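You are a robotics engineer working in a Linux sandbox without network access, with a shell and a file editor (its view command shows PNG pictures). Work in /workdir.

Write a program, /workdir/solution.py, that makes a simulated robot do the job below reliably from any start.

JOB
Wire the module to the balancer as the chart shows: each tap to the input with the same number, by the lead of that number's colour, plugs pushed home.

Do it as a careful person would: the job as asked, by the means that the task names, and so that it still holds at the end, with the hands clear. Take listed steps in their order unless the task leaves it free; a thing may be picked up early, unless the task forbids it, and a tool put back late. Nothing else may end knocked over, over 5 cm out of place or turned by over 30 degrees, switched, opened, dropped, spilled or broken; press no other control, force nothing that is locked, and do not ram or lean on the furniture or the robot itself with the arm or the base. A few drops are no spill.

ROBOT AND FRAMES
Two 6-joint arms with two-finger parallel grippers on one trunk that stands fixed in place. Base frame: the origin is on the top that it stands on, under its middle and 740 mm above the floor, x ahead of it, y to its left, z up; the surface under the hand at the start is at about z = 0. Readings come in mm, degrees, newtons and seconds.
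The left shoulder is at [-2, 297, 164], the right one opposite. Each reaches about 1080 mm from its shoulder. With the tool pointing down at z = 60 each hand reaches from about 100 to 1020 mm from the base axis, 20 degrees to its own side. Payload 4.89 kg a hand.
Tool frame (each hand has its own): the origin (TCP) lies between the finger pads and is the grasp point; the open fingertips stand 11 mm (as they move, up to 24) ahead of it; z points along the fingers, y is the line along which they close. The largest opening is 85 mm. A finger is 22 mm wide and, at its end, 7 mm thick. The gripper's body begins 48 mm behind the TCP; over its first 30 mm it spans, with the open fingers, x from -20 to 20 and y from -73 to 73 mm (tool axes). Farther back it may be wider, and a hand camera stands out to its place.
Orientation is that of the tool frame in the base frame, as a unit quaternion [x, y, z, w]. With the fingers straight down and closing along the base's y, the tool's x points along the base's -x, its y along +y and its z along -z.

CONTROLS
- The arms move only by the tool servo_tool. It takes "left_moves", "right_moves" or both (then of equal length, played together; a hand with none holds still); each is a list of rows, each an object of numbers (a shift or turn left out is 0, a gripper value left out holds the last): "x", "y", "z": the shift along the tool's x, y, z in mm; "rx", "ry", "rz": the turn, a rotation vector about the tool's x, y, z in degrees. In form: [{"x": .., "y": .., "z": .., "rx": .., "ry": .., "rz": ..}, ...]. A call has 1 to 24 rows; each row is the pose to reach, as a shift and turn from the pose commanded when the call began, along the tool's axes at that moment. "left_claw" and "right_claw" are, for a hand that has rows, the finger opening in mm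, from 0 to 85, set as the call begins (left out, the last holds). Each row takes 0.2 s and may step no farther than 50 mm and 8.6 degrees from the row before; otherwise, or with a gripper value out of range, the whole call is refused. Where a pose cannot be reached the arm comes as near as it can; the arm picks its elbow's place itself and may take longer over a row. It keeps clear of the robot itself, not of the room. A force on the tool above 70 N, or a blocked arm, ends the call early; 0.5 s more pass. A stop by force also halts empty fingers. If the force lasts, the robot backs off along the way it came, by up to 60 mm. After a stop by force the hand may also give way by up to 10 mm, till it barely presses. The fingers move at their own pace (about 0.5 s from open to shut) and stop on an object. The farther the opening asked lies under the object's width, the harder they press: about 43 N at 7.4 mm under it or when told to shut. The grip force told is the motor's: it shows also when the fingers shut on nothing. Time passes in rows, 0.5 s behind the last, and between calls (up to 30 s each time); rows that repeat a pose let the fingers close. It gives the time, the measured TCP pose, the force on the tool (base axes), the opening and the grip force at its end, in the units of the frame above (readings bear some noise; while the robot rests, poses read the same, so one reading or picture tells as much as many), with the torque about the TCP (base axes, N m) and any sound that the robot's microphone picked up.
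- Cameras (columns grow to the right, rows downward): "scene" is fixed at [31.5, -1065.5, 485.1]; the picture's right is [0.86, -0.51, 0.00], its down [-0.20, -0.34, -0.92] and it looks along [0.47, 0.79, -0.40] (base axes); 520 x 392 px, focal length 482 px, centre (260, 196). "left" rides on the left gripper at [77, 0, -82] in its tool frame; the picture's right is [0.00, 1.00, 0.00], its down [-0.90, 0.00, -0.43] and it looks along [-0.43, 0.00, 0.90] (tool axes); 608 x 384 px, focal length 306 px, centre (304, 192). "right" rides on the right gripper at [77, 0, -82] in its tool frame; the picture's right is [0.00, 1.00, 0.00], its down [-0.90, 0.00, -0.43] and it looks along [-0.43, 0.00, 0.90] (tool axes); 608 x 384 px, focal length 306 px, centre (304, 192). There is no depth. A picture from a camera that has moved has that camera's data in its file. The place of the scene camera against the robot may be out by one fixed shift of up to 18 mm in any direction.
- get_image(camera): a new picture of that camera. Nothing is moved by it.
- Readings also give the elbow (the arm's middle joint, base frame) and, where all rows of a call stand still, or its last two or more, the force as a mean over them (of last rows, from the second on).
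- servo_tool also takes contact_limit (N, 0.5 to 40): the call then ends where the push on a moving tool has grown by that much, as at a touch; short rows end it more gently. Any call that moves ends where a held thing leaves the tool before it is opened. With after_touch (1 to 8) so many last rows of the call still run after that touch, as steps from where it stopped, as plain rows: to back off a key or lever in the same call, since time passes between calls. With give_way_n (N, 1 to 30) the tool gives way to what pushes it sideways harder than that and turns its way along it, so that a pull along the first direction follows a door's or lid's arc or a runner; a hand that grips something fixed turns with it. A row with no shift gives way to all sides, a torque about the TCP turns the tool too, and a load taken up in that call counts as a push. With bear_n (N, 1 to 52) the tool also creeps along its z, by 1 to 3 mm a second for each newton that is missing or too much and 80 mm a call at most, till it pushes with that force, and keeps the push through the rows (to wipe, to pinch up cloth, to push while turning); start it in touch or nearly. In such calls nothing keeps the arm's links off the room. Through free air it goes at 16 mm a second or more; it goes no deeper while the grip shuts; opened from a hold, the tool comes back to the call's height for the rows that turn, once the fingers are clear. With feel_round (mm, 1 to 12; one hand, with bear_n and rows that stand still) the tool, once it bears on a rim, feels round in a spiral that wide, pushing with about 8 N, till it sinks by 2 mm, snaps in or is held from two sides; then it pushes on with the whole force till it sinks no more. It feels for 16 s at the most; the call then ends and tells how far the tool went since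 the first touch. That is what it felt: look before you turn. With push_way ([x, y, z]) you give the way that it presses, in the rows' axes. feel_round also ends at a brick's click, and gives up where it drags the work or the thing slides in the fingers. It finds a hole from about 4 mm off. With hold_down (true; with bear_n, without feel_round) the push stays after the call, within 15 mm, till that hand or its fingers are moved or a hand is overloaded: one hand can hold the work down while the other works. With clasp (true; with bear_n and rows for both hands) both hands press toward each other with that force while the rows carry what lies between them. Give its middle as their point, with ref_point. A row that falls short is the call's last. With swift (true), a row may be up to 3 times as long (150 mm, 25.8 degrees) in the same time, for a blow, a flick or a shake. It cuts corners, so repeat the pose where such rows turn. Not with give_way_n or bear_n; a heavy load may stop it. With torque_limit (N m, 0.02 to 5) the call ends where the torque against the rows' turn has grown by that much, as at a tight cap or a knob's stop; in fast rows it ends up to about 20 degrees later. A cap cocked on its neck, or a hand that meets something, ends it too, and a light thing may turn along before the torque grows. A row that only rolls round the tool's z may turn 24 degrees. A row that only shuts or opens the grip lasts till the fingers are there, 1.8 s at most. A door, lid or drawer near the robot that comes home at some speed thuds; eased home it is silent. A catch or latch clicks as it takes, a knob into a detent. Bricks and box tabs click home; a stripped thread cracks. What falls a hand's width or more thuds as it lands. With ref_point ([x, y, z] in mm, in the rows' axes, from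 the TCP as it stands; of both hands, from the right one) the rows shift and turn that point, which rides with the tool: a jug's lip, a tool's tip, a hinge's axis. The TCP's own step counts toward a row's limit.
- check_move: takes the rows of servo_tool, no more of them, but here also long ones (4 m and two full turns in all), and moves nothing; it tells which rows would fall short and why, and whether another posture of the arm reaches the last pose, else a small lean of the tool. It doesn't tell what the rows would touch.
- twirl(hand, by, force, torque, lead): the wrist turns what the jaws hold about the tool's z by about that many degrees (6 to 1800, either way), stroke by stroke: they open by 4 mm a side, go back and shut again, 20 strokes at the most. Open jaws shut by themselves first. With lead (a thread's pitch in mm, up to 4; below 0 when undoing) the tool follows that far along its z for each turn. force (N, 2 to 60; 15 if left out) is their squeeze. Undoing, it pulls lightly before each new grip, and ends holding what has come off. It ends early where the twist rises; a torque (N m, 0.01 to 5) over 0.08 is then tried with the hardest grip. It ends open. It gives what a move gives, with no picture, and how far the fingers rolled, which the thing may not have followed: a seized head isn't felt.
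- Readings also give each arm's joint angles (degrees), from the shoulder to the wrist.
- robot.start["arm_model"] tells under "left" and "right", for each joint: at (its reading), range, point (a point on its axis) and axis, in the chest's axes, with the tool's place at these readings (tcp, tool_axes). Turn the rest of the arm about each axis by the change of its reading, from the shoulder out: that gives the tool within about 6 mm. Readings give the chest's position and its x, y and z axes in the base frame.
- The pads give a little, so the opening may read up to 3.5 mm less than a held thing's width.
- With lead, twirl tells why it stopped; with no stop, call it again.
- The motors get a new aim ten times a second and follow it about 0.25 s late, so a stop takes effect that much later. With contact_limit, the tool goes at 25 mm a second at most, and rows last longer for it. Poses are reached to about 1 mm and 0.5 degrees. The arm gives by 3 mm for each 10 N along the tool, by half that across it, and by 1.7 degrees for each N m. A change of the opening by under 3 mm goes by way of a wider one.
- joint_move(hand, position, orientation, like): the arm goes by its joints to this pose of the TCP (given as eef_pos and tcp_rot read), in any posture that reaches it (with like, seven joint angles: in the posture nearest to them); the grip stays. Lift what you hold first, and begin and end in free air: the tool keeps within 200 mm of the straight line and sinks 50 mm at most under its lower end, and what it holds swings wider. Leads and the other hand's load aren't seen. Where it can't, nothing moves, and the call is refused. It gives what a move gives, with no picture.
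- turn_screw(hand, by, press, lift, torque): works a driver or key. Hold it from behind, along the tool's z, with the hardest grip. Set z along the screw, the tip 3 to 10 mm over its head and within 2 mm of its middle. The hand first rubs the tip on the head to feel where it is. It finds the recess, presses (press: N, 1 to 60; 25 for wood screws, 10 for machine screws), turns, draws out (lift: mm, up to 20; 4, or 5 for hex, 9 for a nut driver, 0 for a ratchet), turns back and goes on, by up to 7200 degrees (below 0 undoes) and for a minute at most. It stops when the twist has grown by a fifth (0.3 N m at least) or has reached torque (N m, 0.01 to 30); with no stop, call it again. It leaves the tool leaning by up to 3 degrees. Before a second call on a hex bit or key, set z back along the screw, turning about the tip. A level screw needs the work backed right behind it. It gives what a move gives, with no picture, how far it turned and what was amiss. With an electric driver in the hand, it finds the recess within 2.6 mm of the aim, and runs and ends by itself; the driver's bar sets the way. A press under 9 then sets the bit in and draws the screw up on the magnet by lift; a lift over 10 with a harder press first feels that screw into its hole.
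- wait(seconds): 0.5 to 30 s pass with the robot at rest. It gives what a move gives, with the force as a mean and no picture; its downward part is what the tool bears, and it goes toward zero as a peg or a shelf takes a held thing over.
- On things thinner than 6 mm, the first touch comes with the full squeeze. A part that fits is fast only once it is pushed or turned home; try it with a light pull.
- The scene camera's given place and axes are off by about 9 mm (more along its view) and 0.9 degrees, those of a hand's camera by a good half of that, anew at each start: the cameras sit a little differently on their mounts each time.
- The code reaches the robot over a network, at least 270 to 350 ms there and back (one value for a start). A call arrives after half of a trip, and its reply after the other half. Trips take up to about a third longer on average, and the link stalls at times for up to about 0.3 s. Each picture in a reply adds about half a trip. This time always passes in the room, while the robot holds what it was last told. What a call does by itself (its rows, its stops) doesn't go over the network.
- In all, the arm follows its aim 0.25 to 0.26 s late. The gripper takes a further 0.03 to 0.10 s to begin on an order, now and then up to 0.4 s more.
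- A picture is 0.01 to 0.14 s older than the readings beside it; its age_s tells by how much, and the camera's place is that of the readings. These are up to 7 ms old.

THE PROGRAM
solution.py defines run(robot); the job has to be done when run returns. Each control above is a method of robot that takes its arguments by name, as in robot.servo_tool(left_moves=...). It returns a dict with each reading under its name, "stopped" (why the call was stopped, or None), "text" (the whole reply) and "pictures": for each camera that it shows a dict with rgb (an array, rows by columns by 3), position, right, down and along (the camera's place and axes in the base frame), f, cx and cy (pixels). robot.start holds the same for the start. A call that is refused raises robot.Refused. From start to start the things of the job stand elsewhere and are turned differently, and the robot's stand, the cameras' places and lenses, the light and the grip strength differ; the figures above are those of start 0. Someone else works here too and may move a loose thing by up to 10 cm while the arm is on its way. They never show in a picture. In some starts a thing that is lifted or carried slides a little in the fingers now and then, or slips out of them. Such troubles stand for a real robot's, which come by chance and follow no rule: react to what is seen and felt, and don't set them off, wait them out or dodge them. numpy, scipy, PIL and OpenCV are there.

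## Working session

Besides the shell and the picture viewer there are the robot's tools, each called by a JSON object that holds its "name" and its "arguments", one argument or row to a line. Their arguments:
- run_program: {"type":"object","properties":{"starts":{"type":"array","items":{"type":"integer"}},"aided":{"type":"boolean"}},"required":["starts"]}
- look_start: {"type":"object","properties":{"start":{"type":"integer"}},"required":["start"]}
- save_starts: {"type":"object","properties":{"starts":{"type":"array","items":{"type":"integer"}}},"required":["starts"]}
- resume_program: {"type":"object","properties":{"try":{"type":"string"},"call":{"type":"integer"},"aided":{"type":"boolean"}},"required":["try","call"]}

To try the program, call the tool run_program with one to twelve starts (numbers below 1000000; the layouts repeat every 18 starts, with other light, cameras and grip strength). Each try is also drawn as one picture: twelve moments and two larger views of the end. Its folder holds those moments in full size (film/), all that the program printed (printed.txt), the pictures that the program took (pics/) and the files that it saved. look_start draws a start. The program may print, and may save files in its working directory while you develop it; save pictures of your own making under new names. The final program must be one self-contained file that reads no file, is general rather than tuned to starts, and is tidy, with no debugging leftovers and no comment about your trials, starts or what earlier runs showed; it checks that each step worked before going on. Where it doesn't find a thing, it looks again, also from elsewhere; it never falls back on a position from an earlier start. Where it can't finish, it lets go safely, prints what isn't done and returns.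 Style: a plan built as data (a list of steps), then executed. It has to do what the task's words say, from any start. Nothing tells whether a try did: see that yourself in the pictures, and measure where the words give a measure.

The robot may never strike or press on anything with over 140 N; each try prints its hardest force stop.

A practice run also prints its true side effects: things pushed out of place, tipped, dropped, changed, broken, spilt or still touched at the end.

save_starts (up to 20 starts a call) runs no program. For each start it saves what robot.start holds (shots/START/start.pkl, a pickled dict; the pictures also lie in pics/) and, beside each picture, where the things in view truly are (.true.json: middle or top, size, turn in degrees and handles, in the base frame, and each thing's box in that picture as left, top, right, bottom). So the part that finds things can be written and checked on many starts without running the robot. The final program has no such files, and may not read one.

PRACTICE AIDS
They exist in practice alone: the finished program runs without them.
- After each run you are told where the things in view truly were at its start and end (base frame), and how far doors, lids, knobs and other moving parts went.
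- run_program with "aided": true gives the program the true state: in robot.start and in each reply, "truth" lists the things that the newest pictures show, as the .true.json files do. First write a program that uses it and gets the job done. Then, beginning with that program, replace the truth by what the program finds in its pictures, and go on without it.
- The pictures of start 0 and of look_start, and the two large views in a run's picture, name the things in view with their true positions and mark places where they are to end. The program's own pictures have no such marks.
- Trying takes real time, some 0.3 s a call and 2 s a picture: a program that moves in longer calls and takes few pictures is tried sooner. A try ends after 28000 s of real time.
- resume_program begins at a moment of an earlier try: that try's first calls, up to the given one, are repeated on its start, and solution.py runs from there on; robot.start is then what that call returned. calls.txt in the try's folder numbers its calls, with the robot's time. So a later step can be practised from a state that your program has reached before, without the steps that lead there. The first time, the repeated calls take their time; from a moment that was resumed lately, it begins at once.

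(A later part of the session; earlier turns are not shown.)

```bash
cd /workdir && ls && wc -l src/*.py && cat src/p8*.py
```

```text
ba0.py
ba1.py
build.py
calib0.pkl
cur
cv.py
cw.py
dv.py
e1.py
e2.py
e3.py
e4.py
e5.py
e6.py
e7.py
e8.py
e9.py
ed.py
exp_base.py
fake.py
fits.pkl
hooks.py
hv.py
kin0.py
layouts.pkl
lg.py
lib.py
mont.py
pics
rect.py
runs
shots
solution.py
src
src_v1
src_v2
src_v3
start0
t1.py
t10.py
t11.py
t12.py
t13.py
t2.py
t20.py
t21.py
t22.py
t23.py
t24.py
t25.py
t26.py
t27.py
t28.py
t3.py
t4.py
t4b.py
t5.py
t6.py
t7.py
t8.py
t9.py
v
vs.py
   286 src/p1_body.py
   260 src/p2_rig.py
   174 src/p3_view.py
   107 src/p4_paint.py
   312 src/p5_bench.py
   181 src/p6_plug.py
   192 src/p7_grasp.py
   472 src/p8_hands.py
   323 src/p9_job.py
  2307 total


# ---------------------------------------------------------------- handling

PUSH_LIMIT, HOVER, RELEASE, WELCOME = 22.0, 66.0, 20.5, 30.0
HOME_WITHIN, INSERT_TRIES = 1.0, 5
SEAT_YAWS = (0, -12, 12, -35, 35, -60, 60, -90, 90, -120, 120, -145, 145, -168, 168, 180)
STROKES = ((10, 56), (22, 64), (34, 70), (46, 76))
Seat = namedtuple("Seat", "cost yaw winding")


class Hold:
    """A plug in a hand.  It keeps count of how far the plug's turns wind its lead round it, for a lead
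    that is wound by over half a turn gets under the plug and keeps it from going home."""

    def __init__(self, hand, kind, tool, T, course):
        self.hand, self.kind, self.tool, self.course = hand, kind, tool, course
        self.grip = inverse(tool) @ T
        if kind in PINCHED:
            middle, pin = PINCHED[kind].mean(axis=0), self.grip[:3, 2]
            boot = np.cross([0, np.sign(self.grip[1, 1]), 0], pin) if kind == "top" else self.grip[:3, 0]
            squared = frame(pin * [1, 0, 1], boot)
            self.grip = pose(carry(self.grip, middle) * [1, 0, 1] - squared @ middle, squared)

    def hang(self):
        """How much lead there is between the fingers and the plug."""
        return distance(self.grip[:3, 3], UP * TIP) if self.kind == "lead" else 0.0

    def winding(self, tools):
        """The winding in degrees with the hand at these poses; at 0 the boot points to the lead's far end."""
        (far_end, start, bend), first, plugs = self.course, self.tool @ self.grip, tools @ self.grip
        swing = wrist_yaw(self.hand, tools) - wrist_yaw(self.hand, self.tool)
        turned = swing + wrapped(heading(plugs) - heading(first) - swing)
        circled = wrapped(bearing(far_end - plugs[..., :3, 3]) - bearing(far_end - first[:3, 3]))
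        return bend + wrapped(heading(first) - start) + turned - circled

    def passed(self, tool, taking):
        """The other hand's hold once it has taken the plug over; the poses are of this hand and of that."""
        T = tool @ self.grip
        course = Course(self.course.far_end, heading(T), self.winding(tool)[0])
        return Hold(OTHER[self.hand], "top", taking, T, course)

    def best_seat(self, seats, shunned=()):
        """Of these yaws and tool poses, the one with the lead little wound and the boot toward the other box."""
        yaws, windings = seats[0], self.winding(seats[1])
        costs = np.minimum(np.abs(yaws), 90) / 18 + np.maximum(np.abs(windings) - 100, 0) / 12
        costs += sum(12 * (np.abs(windings - winding) < 65) for winding in shunned)
        return min(map(Seat, costs, yaws, windings))

    def passing_cost(self, tool, grip, seats):
        """What it costs to seat the plug if the other hand takes it over with this grip."""
        return self.passed(tool, tool @ self.grip @ grip).best_seat(seats).cost + 2.0 * (grip[0, 0] > 0)

    def offers(self, headings, slopes):
        """Axes of the plug that show its back to the other hand."""
        upright = frame(UP, self.grip[2, :3]).T
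        return [frame(turn(UP, 90 * SIDE[self.hand] + by) @ turn([0, 1, 0], slope) @ [1, 0, 0], -UP) @ upright
                for by in headings for slope in slopes]

    def fitting(self, takers, spare):
        """Those of the other hand's grips that leave this much room between the two hands."""
        giving, T = posture(self.hand, self.tool, 22), self.tool @ self.grip
        return [(grip, seats) for grip, seats in takers
                if hands_gap(giving, posture(OTHER[self.hand], T @ grip, WELCOME))[0] > spare]


class Handler:
    """Takes, passes, carries and seats one plug at a time."""

    def __init__(self, rig, bench):
        self.rig, self.bench = rig, bench
        self.hold = self.colour = None

    # -------- taking and letting go

    def plug(self):
        return self.rig.at[self.hold.hand] @ self.hold.grip

    def shut(self, hand, kind):
        low, high = WIDTHS[kind]
        return low < self.rig.claw(hand, END_SQUEEZE if kind == "ends" else 0) < high

    def holds(self):
        low, high = WIDTHS[self.hold.kind]
        return max(low - 0.5, 0.5) < self.rig.opening[self.hold.hand] < high + 1

    def check_hold(self):
        if not self.holds():
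            raise Trouble(f"the plug slipped in the {self.hold.hand} hand")

    def nudge(self, by, step=STEP_MM, **options):
        hand = self.hold.hand
        return self.rig.line(hand, shifted(self.rig.aim[hand], by), step, **options)

    def approach(self, hand, goal, slack):
        """Move in along the fingers, gently.  False if something was in the way."""
        rig = self.rig
        if rig.settle(hand, backed(goal, 16), 0.8, 7):
            for _ in range(2):
                short = (goal[:3, 3] - rig.at[hand][:3, 3]) @ goal[:3, 2]
                if short < 0.6 or not rig.line(hand, backed(rig.aim[hand], -short), 3.5, contact_limit=6):
                    break
        return distance(rig.at[hand][:3, 3], goal[:3, 3]) < slack

    def withdraw(self, hand, opening, by=55):
        self.rig.claw(hand, opening)
        self.rig.line(hand, backed(self.rig.aim[hand], by), 25)

    def seize(self, grasp, T, colour, course, anchor):
        """Close the fingers on the plug; anchor is where the other end of its lead is held fast, if it is."""
        rig, hand = self.rig, grasp.hand
        rig.park(OTHER[hand], [grasp.T, backed(grasp.T, 48)])
        rig.travel(hand, backed(grasp.T, 48), grasp.opening)
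        if not self.approach(hand, grasp.T, 3.5 if grasp.kind == "pin" else 6):
            self.withdraw(hand, grasp.opening)
            raise Trouble("the fingers met something on the way in")
        tool = rig.at[hand]
        kinds = (grasp.kind, "body") if grasp.kind == "ends" else (grasp.kind,)
        kind = next((kind for kind in kinds if self.shut(hand, kind)), None)
        if kind is None:
            width = rig.opening[hand]
            self.withdraw(hand, max(grasp.opening, width + 5))
            raise Trouble(f"the fingers shut to {width} mm")
        self.hold, self.colour = Hold(hand, kind, tool, T, course), colour
        hang = self.hold.hang()
        rig.loads[hand] = Load(np.clip(hang, 25, 60), anchor, LEASH - 0.5 * hang)

    def lift(self):
        pin = self.plug()[:3, 2]
        risen = self.nudge(32 * (-pin if pin[2] < -0.9 and self.hold.kind == "top" else UP), 8, contact_limit=PUSH_LIMIT)
        self.check_hold()
        if not risen and self.rig.stopped:
            raise Trouble("the plug does not come up")

    def carry_to(self, goal):
        self.rig.travel(self.hold.hand, goal)
        self.check_hold()

    def measure(self, views):
        """Find anew how the plug sits in the fingers."""
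        hold = self.hold
        grip, quality = fit_held(views, self.colour, self.rig.at[hold.hand], hold.grip, hold.kind)
        if quality < 0.2 and hold.kind == "pin":
            raise Trouble("the plug is not seen in the hand")
        if quality > 0.1:
            hold.grip = grip

    def let_go(self, opening):
        hold, self.hold = self.hold, None
        del self.rig.loads[hold.hand]
        self.withdraw(hold.hand, END_OPENING if hold.kind == "ends" else opening)

    def put_down(self, place, toward):
        """Lay the held plug on the mat at this place, with its lead running toward that point if the arm allows."""
        rig, hold = self.rig, self.hold
        hand, grip, hang, axes = hold.hand, hold.grip, hold.hang(), rig.aim[hold.hand][:3, :3]
        if hold.kind == "top":
            axes = turn(np.cross(UP, self.plug()[:3, 0]) @ axes[:, 1] * axes[:, 1], 35) @ axes
        points = np.vstack([finger_points(25)] + [carry(grip, OUTLINE)] * (hold.kind != "lead"))
        height = 3 + 5 * (hold.kind == "lead") - (points @ axes[2]).min()
        options = []
        for yaw in range(-150, 181, 30):
            turned = turn(UP, yaw) @ axes
            run = unit(turned @ (UP * TIP - grip[:3, 3] if hang else grip[:3, 0]) * [1, 1, 0])
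            tool = pose((place - turned @ grip[:3, 3]) * [1, 1, 0] + UP * height, turned)
            above = shifted(tool, UP * max(70, hang + 20) - run * max(hang - 45, 0))
            if rig.gap(hand, [tool, above], 25, 2).min() > 0:
                cost = 0.003 * abs(yaw) + 0.008 * abs(hold.winding(tool)[0]) - run @ unit((toward - place) * [1, 1, 0])
                options.append((cost, tool, above))
        for _, tool, above in sorted(options, key=lambda option: option[0]):
            with contextlib.suppress(NoWay):
                rig.park(OTHER[hand], [tool, above])
                self.carry_to(above)
                rig.line(hand, tool, 5, contact_limit=6)
                return self.let_go(25)
        raise NoWay("there is no way to lay the plug down")

    def give_up(self):
        """Lower whatever is held till it rests on something, and let it go."""
        rig, hand = self.rig, self.hold.hand
        if rig.opening[hand] > 0.5:
            other = rig.standing(OTHER[hand])
            way = [shifted(rig.aim[hand], UP * -by) for by in range(0, 300, 5)]
            way = list(itertools.takewhile(lambda T: rig.gap(hand, T, 25, 6, other)[0] > 0, way))
            if way:
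                rig.play({hand: way}, contact_limit=5)
        self.let_go(25)

    # -------- plugs that are stuck

    def tow(self, stuck, side):
        """Walk the held plug outward, so that the lead drags its other plug from where it is stuck into the open."""
        x, y = self.bench.rows["balancer"][:2]
        places = np.mgrid[-100:451:50, 250:701:50, 110:111].reshape(3, -1).T * [1, side, 1] + [x, y, 0]
        dragged = places + unit(stuck - places) * np.minimum(np.linalg.norm(stuck - places, axis=1), LEASH)[:, None]
        order = np.argsort(np.linalg.norm(dragged - [x + 95, y + side * 280, 0], axis=1))
        for place, yaw in itertools.product(places[order[:40]], (0, -45, 45)):
            with contextlib.suppress(NoWay):
                return self.carry_to(pose(place, turn(UP, yaw) @ self.rig.aim[self.hold.hand][:3, :3]))

    def set_on(self, strip):
        """Swing the held plug, which lies against this strip, round its edge and leave it on top.  Gives its place."""
        hand, start = self.hold.hand, carry(inverse(strip.T), self.plug()[:3, 3])
        inward = np.clip(start, [-8, -72, -99], [8, 72, 99]) - start
        stops = [shifted(self.rig.aim[hand], strip.T[:3, :3] @ inward * part + UP * (strip.half[2] + above - start[2]))
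                 for part, above in ((0, 7), (0.35, 14), (0.7, 16), (1, 15), (1, 9.5))]
        path = [T for A, B in itertools.pairwise([self.rig.aim[hand]] + stops) for T in straight(A, B, 3)]
        self.rig.play({hand: path}, contact_limit=35)
        place = self.plug()[:3, 3]
        self.let_go(END_OPENING)
        return place

    def squaring(self, hand, tool, T, strip):
        """Poses that swing a hand which holds the plug at T till its fingers close along the strip, or None."""
        along, pivot = strip.T[:3, 1], pose(carry(T, LEAD_ROOT))
        off = wrapped(2 * (bearing(along) - bearing(tool[:3, 1]))) / 2
        for by in (off, off - np.sign(off) * 30 * (abs(off) > 30), off - np.sign(off) * 180) + (0,) * (abs(off) < 35):
            path = [pivot @ pose(UP * 1.5, turn(UP, part * by)) @ inverse(pivot) @ tool
                    for part in np.linspace(0, 1, int(abs(by) / 7) + 2)]
            ends = [shifted(path[-1], way * 40 * along + UP * 10) for way in (-1, 1)]
            if self.rig.gap(hand, path + ends, 14, -1).min() > 0:
                return path
        return None

    def slacken(self, lowest):
        """Give way to the lead's pull, but not to below this height."""
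        for _ in range(4):
            force, height = self.rig.force[self.hold.hand], self.rig.aim[self.hold.hand][2, 3]
            step = np.maximum(force / 2.2, [-np.inf, -np.inf, lowest - height])
            if np.linalg.norm(step) < 2.2:
                break
            self.nudge(step, 10)

    def comes_up(self):
        """Whether the held plug can be lifted; if not it is put back."""
        hand = self.hold.hand
        start = self.rig.aim[hand]
        risen = self.nudge(UP * 55, 4, contact_limit=25)
        self.check_hold()
        if not risen:
            self.rig.line(hand, start, 10)
        return risen

    def work_free(self, strip, ways):
        """Draw a lead that is pinched in this strip out of it, by short strokes of its plug along the strip."""
        rig, hand = self.rig, self.hold.hand
        if self.comes_up():
            return
        rig.play({hand: self.squaring(hand, rig.aim[hand], self.plug(), strip) or [rig.aim[hand]]}, contact_limit=35)
        lowest = rig.aim[hand][2, 3]
        for way, (slope, length) in itertools.product(ways, STROKES):
            self.slacken(lowest)
            pull = length * turn(np.cross(way, UP), slope) @ way
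            stroke = [shifted(rig.aim[hand], part * pull) for part in (0.5, 1, 1, 1)]
            if rig.gap(hand, stroke, 14, -1, rig.standing(OTHER[hand])).min() > 0:
                rig.play({hand: stroke})
                self.check_hold()
                if np.linalg.norm(rig.force[hand]) < 10 and not rig.stopped and self.comes_up():
                    return
        self.slacken(lowest)
        if not self.comes_up():
            self.let_go(25)
            raise Trouble("its lead stays pinched in a strip")

    # -------- passing from hand to hand

    def seats(self, hand, grip, socket):
        """The yaws at which this hand can seat a plug that it holds like this, and its poses there; or None."""
        yaws = np.array([yaw for yaw in SEAT_YAWS if self.bench.boot_has_room(socket, yaw)])
        tools = np.array([self.bench.seated(socket, yaw) for yaw in yaws]) @ inverse(grip)
        clear = np.all([self.rig.gap(hand, pose(UP * by) @ tools, RELEASE, 1) > 0 for by in (0, HOVER)], axis=0)
        return (yaws[clear], tools[clear]) if clear.any() else None

    def takers(self, hand, socket):
        """The grips from behind (tool in the plug's frame) with which this hand can seat the plug, with their seats."""
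        ways = [(grip, self.seats(hand, inverse(grip), socket)) for grip in top_grips()]
        return [(grip, seats) for grip, seats in ways if seats is not None]

    def prospect(self, hold, socket, takers):
        """What it would cost to seat a plug from this hold; None if it would have to be laid down first."""
        if hold.kind == "top":
            seats = self.seats(hold.hand, hold.grip, socket)
            return seats and hold.best_seat(seats).cost
        takers = hold.fitting(takers, 2) if hold.kind == "pin" else []
        if not takers:
            return None
        place = (hold.tool[:3, 3] + self.bench.seated(socket)[:3, 3]) / 2 * [1, 1, 0] + UP * 185
        tools = np.array([pose(place, axes) for axes in hold.offers((-30, 30), (45,))]) @ inverse(hold.grip)
        return min([hold.passing_cost(tool, *taker) for tool in tools[solve_arm(hold.hand, tools)[1] > 0]
                    for taker in takers], default=5.0)

    def meetings(self, socket):
        """Poses of the plug in the air at which the other hand can take it over, and its grips; the best first."""
        rig, hold = self.rig, self.hold
        giver, taker, anchor = hold.hand, OTHER[hold.hand], rig.loads[hold.hand].anchor
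        target, here = self.bench.seated(socket)[:3, 3], self.plug()[:3, 3]
        places = np.mgrid[20:171:75, -300:301:60, 140:231:45].reshape(3, -1).T + self.bench.rows["balancer"] * [1, 1, 0]
        cost = np.linalg.norm(places - here, axis=1) + np.linalg.norm(places - target, axis=1) + 0.6 * places[:, 2]
        cost += 2 * np.maximum((places[:, 1] - target[1]) * np.sign(target[1] - here[1]), 0)
        usable = np.min([space.gap(places) for space in rig.loose], axis=0) > 55
        if anchor is not None:
            usable &= np.linalg.norm(places - anchor, axis=1) < LEASH - 45
        found, takers = [], hold.fitting(self.takers(taker, socket), 0)
        offers, wrist = hold.offers(range(-60, 61, 20), (35, 45, 55)), rig.standing(giver).joints[0, 5]
        for k in [k for k in np.argsort(cost) if usable[k] and takers]:
            poses = np.array([pose(places[k], axes) for axes in offers])
            tools = poses @ inverse(hold.grip)
            giving, leaving = posture(giver, tools, 22), rig.gap(giver, tools @ pose([0, 0, -70]), 22)
            gaps = np.minimum(rig.gap(giver, tools, 22, 15), leaving)
            costs = cost[k] + 0.2 * np.abs(giving.joints[:, 5] - wrist) + 100 * np.abs(poses[:, 2, 2] + 0.707)
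            for grip, seats in takers:
                room = np.min([gaps] + [rig.gap(taker, poses @ backed(grip, by), WELCOME, 15, giving) for by in (0, 75)], axis=0)
                options = [(costs[n] - 8 * min(room[n], 12) + 40 * hold.passing_cost(tools[n], grip, seats), poses[n], grip)
                           for n in np.flatnonzero(room > 0)]
                found += sorted(options, key=lambda option: option[0])[:1]
            if len(found) >= 12:
                break
        return [option[1:] for option in sorted(found, key=lambda option: option[0])]

    def hand_over(self, socket):
        """Pass the plug, held by its pin, to the other hand, which takes it from behind."""
        tried = []
        for _ in range(6):
            for meeting, grip in self.meetings(socket):
                if all(distance(meeting[:3, 3], place) > 1 for place in tried):
                    tried.append(meeting[:3, 3])
                    with contextlib.suppress(NoWay):
                        self.carry_to(meeting @ inverse(self.hold.grip))
                        return self.receive(socket, grip)
                    break
        raise Trouble("the plug could not be handed over")

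    def receive(self, socket, grip):
        rig, bench, hold = self.rig, self.bench, self.hold
        giver, taker = hold.hand, OTHER[hold.hand]
        views, takers, giving = [bench.look(giver)], self.takers(taker, socket), rig.standing(giver)
        for _ in range(3):
            standby = backed(self.plug() @ grip, 70)
            rig.travel(taker, standby, WELCOME)
            views.append(bench.look(taker))
            self.measure(views)
            T = self.plug()
            grips = [(hold.passing_cost(rig.at[giver], way, seats) + 0.03 * angle_between(T @ way, standby), way)
                     for way, seats in takers
                     if rig.gap(taker, [T @ backed(way, by) for by in (0, 35, 70)], WELCOME, 5, giving).min() > -3]
            if not grips:
                raise NoWay("the other hand cannot reach the plug")
            grip = min(grips, key=lambda option: option[0])[1]
            if angle_between(T @ grip, standby) < 20:
                break
        else:
            rig.travel(taker, backed(T @ grip, 70), WELCOME)
        rig.line(taker, backed(T @ grip, 40), 20)
        reached = self.approach(taker, T @ grip, 5)
        taken = hold.passed(rig.at[giver], rig.at[taker])
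        if not (reached and self.shut(taker, "top")):
            self.withdraw(taker, WELCOME, 70)
            self.check_hold()
            raise NoWay("the other hand did not get hold of the plug")
        self.hold, rig.loads[taker] = taken, rig.loads.pop(giver)
        self.withdraw(giver, 22, 70)
        self.check_hold()

    # -------- seating

    def height(self, home):
        return self.plug()[2, 3] - home[2, 3]

    def over(self, home, height):
        """The tool pose that holds the plug at this height above its home."""
        return shifted(home @ inverse(self.hold.grip), UP * height)

    def inspect(self, socket):
        """Measure the grip, with the hand's own camera and from the side.  Gives the row of sockets as seen, or None."""
        bench, hand, T = self.bench, self.hold.hand, self.plug()
        views = [bench.look(hand)]
        with contextlib.suppress(Trouble):
            views.append(bench.near_look(OTHER[hand], carry(T, [0, 0, 25]),
                                         lambda ways: 80 * np.minimum(np.abs(ways @ T[:3, 1]), 0.78), 200.0))
        rows = [bench.row_seen(view, socket.box) for view in views]
        row = next((row for row in rows if row is not None), None)
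        for view, own in zip(views, rows):
            if own is not None:
                view.move(bench.seated(socket, 0, row)[:3, 3] - bench.seated(socket, 0, own)[:3, 3])
        self.measure(views)
        if socket.box == "module":
            bench.follow_module(views)
        return row

    def gauge(self, socket, home):
        """Touch the box beside the socket with the pin, to learn just how far it stands out.  False if it is held up."""
        rig, hold = self.rig, self.hold
        beside = shifted(self.over(home, PIN_LENGTH + 5), -10 * self.bench.seated(socket)[:3, 0])
        if rig.gap(hold.hand, self.over(home, 0), RELEASE, -9, rig.standing(OTHER[hold.hand]))[0] < 0:
            rig.park(OTHER[hold.hand], [self.over(home, 0)])
        if not rig.line(hold.hand, beside, contact_limit=CARRY_LIMIT):
            return False
        self.nudge(UP * -11, 1.5, contact_limit=5)
        error = self.height(home) - PIN_LENGTH
        if rig.stopped and -3 < error < 4:
            hold.grip = inverse(rig.at[hold.hand]) @ shifted(self.plug(), UP * -error)
        self.nudge(UP * 4)
        return True

    def push_in(self, home):
        """Lower the pin into the socket and push; if it binds, let the plug right itself and push again."""
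        rig, hand = self.rig, self.hold.hand
        if not rig.settle(hand, self.over(home, PIN_LENGTH + 3), 0.55, CARRY_LIMIT):
            return
        self.nudge(UP * -10.5, 2, contact_limit=6)
        if self.height(home) > PIN_LENGTH - 4:
            self.nudge(UP * 2)
            rig.play({hand: [rig.aim[hand]] * 2}, bear_n=16, feel_round=4, push_way=list(-rig.aim[hand][2, :3]))
        if self.height(home) < PIN_LENGTH - 4:
            self.nudge(UP * -(self.height(home) + 10), 3, contact_limit=PUSH_LIMIT)
        if 3.3 < self.height(home) < 9:
            rig.claw(hand, 17)
            rig.claw(hand, 0)
            self.nudge(UP * -(self.height(home) + 10), 3, contact_limit=PUSH_LIMIT)
        self.check_hold()

    def brush(self, socket, home):
        """Draw the plug out and sweep round the socket with its pin, to push aside a lead that lies there."""
        rig, hand = self.rig, self.hold.hand
        self.nudge(UP * (PIN_LENGTH + 5 - self.height(home)), 4)
        if rig.settle(hand, self.over(home, PIN_LENGTH + 1.2), 0.55, CARRY_LIMIT):
            middle, axes = rig.aim[hand], self.bench.seated(socket)[:3, :3]
            spiral = [shifted(middle, axes @ (turn(UP, 30 * k)[0] * [14, 8, 0]) * min(k / 8, 1)) for k in range(1, 22)]
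            rig.play({hand: spiral + [middle]}, contact_limit=6)

    def insert(self, socket):
        """Carry the plug, held from behind, to its socket and push it home.  If a lead gets under it, it is
        drawn out and tried at another yaw; in the end it is left standing in the socket as far as it goes."""
        rig, bench, hold, shunned = self.rig, self.bench, self.hold, []
        for tries_left in range(INSERT_TRIES)[::-1]:
            seats = self.seats(hold.hand, hold.grip, socket)
            if seats is None:
                raise Trouble(f"the {hold.hand} hand cannot reach the socket")
            seat = hold.best_seat(seats, shunned)
            home = bench.seated(socket, seat.yaw)
            rig.park(OTHER[hold.hand], [self.over(home, 0), self.over(home, 80)])
            self.carry_to(self.over(home, HOVER))
            home = bench.seated(socket, seat.yaw, self.inspect(socket))
            if distance(home[:2, 3], self.plug()[:2, 3]) > 25:
                continue
            if self.gauge(socket, home):
                self.push_in(home)
            if HOME_WITHIN < self.height(home) < 5:
                if shunned:
                    self.brush(socket, home)
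                    self.push_in(home)
                shunned.append(seat.winding)
            if self.height(home) < (HOME_WITHIN if tries_left else 9):
                return self.let_go(RELEASE)
            self.nudge(UP * (HOVER - self.height(home)), 6)
            self.check_hold()
        raise Trouble("the plug does not go in")

    def press(self, socket):
        """Push on the back of the plug in this socket with shut fingers.  Gives its height above its home."""
        rig, home = self.rig, self.bench.seated(socket)
        for hand, side in itertools.product(hands_for(home[:3, 3]), (-1, 1)):
            tool = reaching(carry(home, -UP * BODY[2]), -UP, side * home[:3, 0], 0)
            if rig.gap(hand, [tool, backed(tool, 40)], 0, 1).min() > 0:
                rig.park(OTHER[hand], [tool, backed(tool, 40)])
                rig.travel(hand, backed(tool, 40), 0)
                rig.settle(hand, backed(tool, 18), 1.2, PUSH_LIMIT)
                rig.line(hand, backed(tool, -11), 3, contact_limit=PUSH_LIMIT)
                height = rig.at[hand][2, 3] - tool[2, 3]
                rig.line(hand, backed(tool, 50), 25)
                return height
        raise Trouble("no hand can press the plug")
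```

```bash
cd /workdir && cat src/p9*.py
```

```text
# ---------------------------------------------------------------- the job

ORDER = (4, 3, 2, 1, 5, 6, 7, 8)
ROUNDS, MOST_TUGS = 4, 4
Step = namedtuple("Step", "title action arguments tries")
Find = namedtuple("Find", "point socket mate anchor")


class Lead:
    """One lead: its sockets, its colour, and what has been tried on it."""

    def __init__(self, number, colour):
        self.sockets, self.colour = [Socket(box, number) for box in SOCKET_TOP], colour
        self.side = 1 if number < 4 else -1
        self.failures, self.places, self.hints = [], [], []
        self.stuck, self.pinched, self.tugs = None, None, 0

    def setbacks(self, point):
        """The tool poses that have failed on the plug at this point."""
        return [tool for place, tool in self.failures if distance(place, point) < 25]

    def repeats(self, point, grasp):
        """How often much the same grasp has failed on the plug at this point."""
        return sum(distance(grasp.T[:3, 3], tool[:3, 3]) < 10 and angle_between(grasp.T, tool) < 20
                   for tool in self.setbacks(point))


class Job:
    def __init__(self, robot):
        self.rig = Rig(robot)
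        self.bench = Bench(self.rig)
        self.handler = Handler(self.rig, self.bench)
        self.leads, self.views, self.verified = [], [], set()

    def find_boxes(self):
        if not self.bench.tables:
            self.bench.find_boxes()

    def read_chart(self):
        if not self.bench.tables:
            raise Trouble("the boxes have not been found")
        if not self.leads:
            self.leads = [Lead(number, colour) for number, colour in enumerate(self.bench.read_chart())]

    def open_sockets(self, lead):
        return [socket for socket in lead.sockets if socket not in self.bench.plugged]

    def place(self, socket):
        return self.bench.seated(socket)[:3, 3]

    def loose(self, point):
        return all(distance(point, self.place(socket)) > 18 for socket in self.bench.plugged)

    def standing(self, point, slack):
        """Whether a plug with its middle here stands in a hole or a socket."""
        holes = np.vstack([self.bench.holes()] + [self.bench.sockets(box) for box in SOCKET_TOP])
        return np.linalg.norm(holes + UP * BODY[2] - point, axis=1).min() < slack

    def surveys(self, lead):
        """Sets of pictures in which the lead's plugs may show: first its side of the bench, then farther afield."""
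        bench, (x, y) = self.bench, self.bench.rows["balancer"][:2]
        for side, eyes in ((lead.side, [(70, 260, 0), (260, 260, 8)]), (lead.side, [(90, 60, 0), (250, 60, 5), (-20, 100, -12)]),
                           (lead.side, [(-10, 330, -15), (130, 470, 0), (300, 420, 15)]), (-lead.side, [(70, 260, 0), (260, 260, 8)])):
            poses = [looking(np.array([x + ahead, y + side * aside, 390]), lean) for ahead, aside, lean in eyes]
            for hand in HANDS[::side]:
                self.rig.park(OTHER[hand], poses)
                self.views = bench.try_looks(hand, poses)
                if self.views:
                    yield self.views
                    break

    def candidates(self, lead, views):
        """Places where a loose plug of this lead seems to be, the one to take first at the front."""
        bench, sockets = self.bench, self.open_sockets(lead)
        points = lead.hints + bench.standing_spots(views, lead.colour)
        points += [spot for spot, _ in bench.spots(views, lead.colour)
                   if self.loose(spot) and all(distance(spot, point) > 35 for point in points)]
        if len(sockets) == 1:
            anchor = self.place(next(socket for socket in lead.sockets if socket not in sockets))
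            return [Find(point, sockets[0], anchor, anchor) for point in points if distance(point, anchor) < LEASH + 70][:4]
        options = []
        for rank, point in enumerate(points[:4]):
            other = points[0 if rank else min(1, len(points) - 1)]
            mate = None if other is point else other
            anchor = mate if self.standing(other, 14) else None
            cramped = min(thing.gap(point) for thing in bench.things()[:2]) < 60 or self.strip_beside(point) is not None
            cost = 400 * len(lead.setbacks(point)) + 1000 * (rank > 1) - 150 * self.standing(point, 14) - 200 * cramped
            cost -= 300 * (rank < len(lead.hints))
            pulls = [max(distance(other, self.place(socket)) - 270, 0) * (1 if anchor is None else 5)
                     + 0.3 * abs(point[0] - self.place(socket)[0]) - 1000 * (distance(point, self.place(socket)) < 14)
                     for socket in sockets]
            options.append((cost + min(pulls), Find(point, sockets[np.argmin(pulls)], mate, anchor)))
        return [find for _, find in sorted(options, key=lambda option: option[0])]

    def study(self, lead, point):
        """Look closely at a place.  Gives the pose of the lead's plug there and the pictures, or None."""
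        bench, views, standing = self.bench, [], self.standing(point, 1)
        for count in range(1, 6):
            views.append(bench.close_look(point, views))
            if count > 1 and not standing:
                spots = [spot for spot, _ in bench.spots(views, lead.colour, 2)
                         if distance(spot[:2], point[:2]) < 60 and self.loose(spot)]
                if not spots and count > 2:
                    return None
                point = spots[0] if spots else point
            if count > 2:
                holes = np.vstack([bench.holes()] + [self.place(socket) - UP * BODY[2] for socket in self.open_sockets(lead)])
                fit = fit_plug(views, lead.colour, point, bench.things(), bench.strips(), holes)
                quality = fit.quality + 0.28 * (self.standing(fit.T[:3, 3], 4) and fit.T[2, 2] < -0.95)
                if quality < 0.4 or not self.loose(fit.T[:3, 3]):
                    return None
                if quality > 0.5 and (fit.lead > 0.025 or count == 5):
                    return fit.T, views
        return None

    def finds(self, lead):
        """Places worth a close look, survey after survey; a plug that is known to be stuck comes last."""
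        seen, stuck = [], []
        for count, views in enumerate(self.surveys(lead)):
            if count == 0:
                self.bench.follow_module(views)
            for find in self.candidates(lead, views):
                if all(distance(find.point, point) > 20 for point in seen):
                    seen.append(find.point)
                    if lead.stuck is not None and distance(find.point, lead.stuck) < 40:
                        stuck.append(find)
                    else:
                        yield find
        yield from stuck

    def locate(self, lead):
        """Find a loose plug of the lead.  Gives its pose, the close pictures of it, and what was found from afar."""
        for find in self.finds(lead):
            with contextlib.suppress(Trouble):
                found = self.study(lead, find.point)
                if found is not None:
                    return *found, find
        self.call_for_tow(lead, np.mean([self.place(socket) for socket in lead.sockets], axis=0) * [1, 1, 0])
        raise Trouble("no loose plug of it was found")

    def call_for_tow(self, lead, point):
        """Have the lead's other plug taken next, out of its socket if need be, to drag this one into the open."""
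        lead.stuck = point
        for socket in lead.sockets:
            if self.bench.plugged.pop(socket, None):
                lead.hints = [self.place(socket)]

    def choose(self, lead, T, views, find):
        """The best grasp, the lead's course, and whether the plug can go to the socket without being laid down."""
        handler, point, best = self.handler, T[:3, 3], (-np.inf, None, None, False)
        in_reach = find.anchor is None or distance(find.anchor, self.place(find.socket) + UP * 70) < LEASH
        takers = {hand: handler.takers(OTHER[hand], find.socket) for hand in HANDS}
        for reach, leaning, most in ((60, False, 80), (120, True, 300)):
            points, own = clutter(views, T, lead.colour, reach)
            course = lead_course(T, points[own], find.mate)
            for grasp in rank_grasps(self.rig, T, grasp_options(T, points[own], leaning), points, own, most):
                if grasp.merit <= best[0]:
                    break
                hold = Hold(grasp.hand, grasp.kind, grasp.T, T, course)
                seating = handler.prospect(hold, find.socket, takers[grasp.hand]) if in_reach else None
                if seating is None:
                    cost = 9 * (grasp.kind in PINCHED)
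                else:
                    cost = 0.7 * min(seating, 9) + 3 * len(lead.setbacks(point))
                option = (grasp.merit - cost - 3 * lead.repeats(point, grasp), grasp, course, seating is not None)
                best = max(best, option, key=lambda option: option[0])
            if best[0] > -11:
                break
        return best[1:]

    @contextlib.contextmanager
    def attempt(self, lead, point, grasp):
        """If what follows goes wrong, note the grasp as a failure and lay the plug down if it is still held."""
        try:
            yield
        except Trouble:
            lead.failures.append((point, grasp.T))
            if self.handler.hold is not None and self.handler.holds():
                with contextlib.suppress(Trouble):
                    self.lay_down(lead, point)
            raise

    def connect(self, lead, T, views, find):
        """Take a loose plug of the lead and seat it or, if it lies badly, lay it down in a better place."""
        handler, point = self.handler, T[:3, 3]
        grasp, course, direct = self.choose(lead, T, views, find)
        if grasp is None or len(lead.setbacks(point)) % 4 == 3:
            lead.failures.append((point, T))
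            self.call_for_tow(lead, point)
            raise Trouble("its plug cannot be taken where it lies")
        towing = lead.stuck is not None and distance(lead.stuck, point) > 40 and len(self.open_sockets(lead)) == 2
        with self.attempt(lead, point, grasp):
            handler.seize(grasp, T, lead.colour, course, None if towing else find.anchor)
            handler.lift()
            if towing:
                handler.tow(lead.stuck, lead.side)
            lead.stuck = None
            if not direct:
                return self.lay_down(lead, point)
            if grasp.kind == "pin":
                handler.hand_over(find.socket)
            handler.insert(find.socket)
            self.bench.plugged[find.socket] = lead.colour

    def lay_down(self, lead, origin):
        handler, hand = self.handler, self.handler.hold.hand
        load = self.rig.loads[hand]
        for place in self.bench.free_places(self.views, lead.colour, origin, load, hand, lead.places + [origin]):
            with contextlib.suppress(NoWay):
                handler.put_down(place, origin if load.anchor is None else load.anchor)
                lead.places.append(place)
                lead.hints = [place + UP * 4]
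                return
        raise Trouble("there is no place to lay the plug down")

    def strip_beside(self, point):
        """The strip on or against which a plug with its middle here lies, if any."""
        strip = min(self.bench.strips(), key=lambda strip: strip.gap(point))
        return strip if strip.gap(point) < 18 and not self.standing(point, 5) else None

    def seems_pinched(self, lead, T):
        """Whether the plug lies at a strip, and its boot points into the strip or it has not come away before."""
        point, strip = T[:3, 3], self.strip_beside(T[:3, 3])
        known = lead.pinched is not None and distance(lead.pinched, point) < 70
        return strip is not None and bool(known or strip.gap(carry(T, LEAD_ROOT)) < -3 or lead.setbacks(point))

    def ways_along(self, lead, strip, point):
        """The directions along the strip in which no plug stands near this point."""
        standing = [spot for other in self.leads if self.open_sockets(other)
                    for spot in self.bench.standing_spots(self.views, other.colour) if distance(spot, point) > 20]
        outward = strip.T[:3, 1] * np.sign(carry(inverse(strip.T), point)[1]) * (-1) ** lead.tugs
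        return [way for way in (outward, -outward) if all(distance(spot, point + 55 * way) > 62 for spot in standing)]

    def free(self, lead, T, views, find):
        """Work a pinched lead loose and lay its plug down.  If the plug cannot be held fast for that, set it on the strip."""
        rig, handler, point = self.rig, self.handler, T[:3, 3]
        strip, (points, own) = self.strip_beside(point), clutter(views, T, lead.colour, 60)
        firm, light = (sorted(rank_grasps(rig, T, options(T), points, own),
                              key=lambda grasp: 3 * lead.repeats(point, grasp) - grasp.merit)
                       for options in (side_options, end_options))
        firm = (grasp for grasp in firm if handler.squaring(grasp.hand, grasp.T, T, strip))
        grasp = next(itertools.chain(firm, light), None)
        if grasp is None:
            return self.connect(lead, T, views, find)
        with self.attempt(lead, point, grasp):
            handler.seize(grasp, T, lead.colour, lead_course(T, points[own], find.mate), find.anchor)
            if handler.hold.kind == "ends":
                lead.hints = [handler.set_on(strip)]
                return
            ways = self.ways_along(lead, strip, point)
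            lead.tugs += 1
            handler.work_free(strip, ways)
            lead.pinched, lead.tugs = None, 0
            self.lay_down(lead, point)

    def wire(self, number, hard_cases):
        """Seat both plugs of a lead.  One that is pinched in a strip is a hard case, left till the strips are clear."""
        if not self.leads:
            raise Trouble("the chart has not been read")
        lead = self.leads[number - 1]
        for _ in range(8):
            if not self.open_sockets(lead) or lead.pinched is not None and not (hard_cases and lead.tugs < MOST_TUGS):
                return
            T, views, find = self.locate(lead)
            self.verified = {socket for socket in self.verified if abs(socket.number - number + 1) > 1}
            if self.seems_pinched(lead, T):
                lead.pinched, lead.hints = T[:3, 3], [T[:3, 3]]
                if hard_cases:
                    self.free(lead, T, views, find)
            else:
                lead.hints = []
                self.connect(lead, T, views, find)
        if self.open_sockets(lead):
            raise Trouble("its plug does not come to lie well")

    def check(self):
        """Press on the seated plugs; one that is missing or not home counts as loose again."""
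        sockets = sorted(set(self.bench.plugged) - self.verified)
        if sockets:
            self.bench.find_module_again()
        for socket in sockets:
            height = self.handler.press(socket)
            if -3.5 < height < HOME_WITHIN:
                self.verified.add(socket)
            else:
                del self.bench.plugged[socket]
                self.leads[socket.number].hints += [self.place(socket)] * bool(height > 0)

    def retire(self):
        for hand in HANDS:
            self.rig.travel(hand, PARKING[hand][0], 85)

    def undone(self):
        if not self.leads:
            return ["all of the wiring"]
        return [f"{lead.colour} lead to the {socket.box}" for lead in self.leads for socket in self.open_sockets(lead)]

    def execute(self, step):
        for _ in range(step.tries):
            try:
                return step.action(self, *step.arguments)
            except Trouble as trouble:
                print(f"{step.title}: {trouble}")
                if self.handler.hold is not None:
                    with contextlib.suppress(Trouble):
                        self.handler.give_up()


def run(robot):
    plan = [Step("find the boxes", Job.find_boxes, (), 2), Step("read the chart", Job.read_chart, (), 2)]
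    plan += [Step(f"wire lead {number}", Job.wire, (number, hard_cases), 5)
             for hard_cases in (False, True) for number in ORDER]
    plan += [Step("press every plug home", Job.check, (), 2), Step("clear the hands", Job.retire, (), 3)]
    job = Job(robot)
    for _ in range(ROUNDS):
        for step in plan:
            job.execute(step)
        if not job.undone():
            print("All eight leads are wired.")
            return
    print("Not done:", ", ".join(job.undone()))
```

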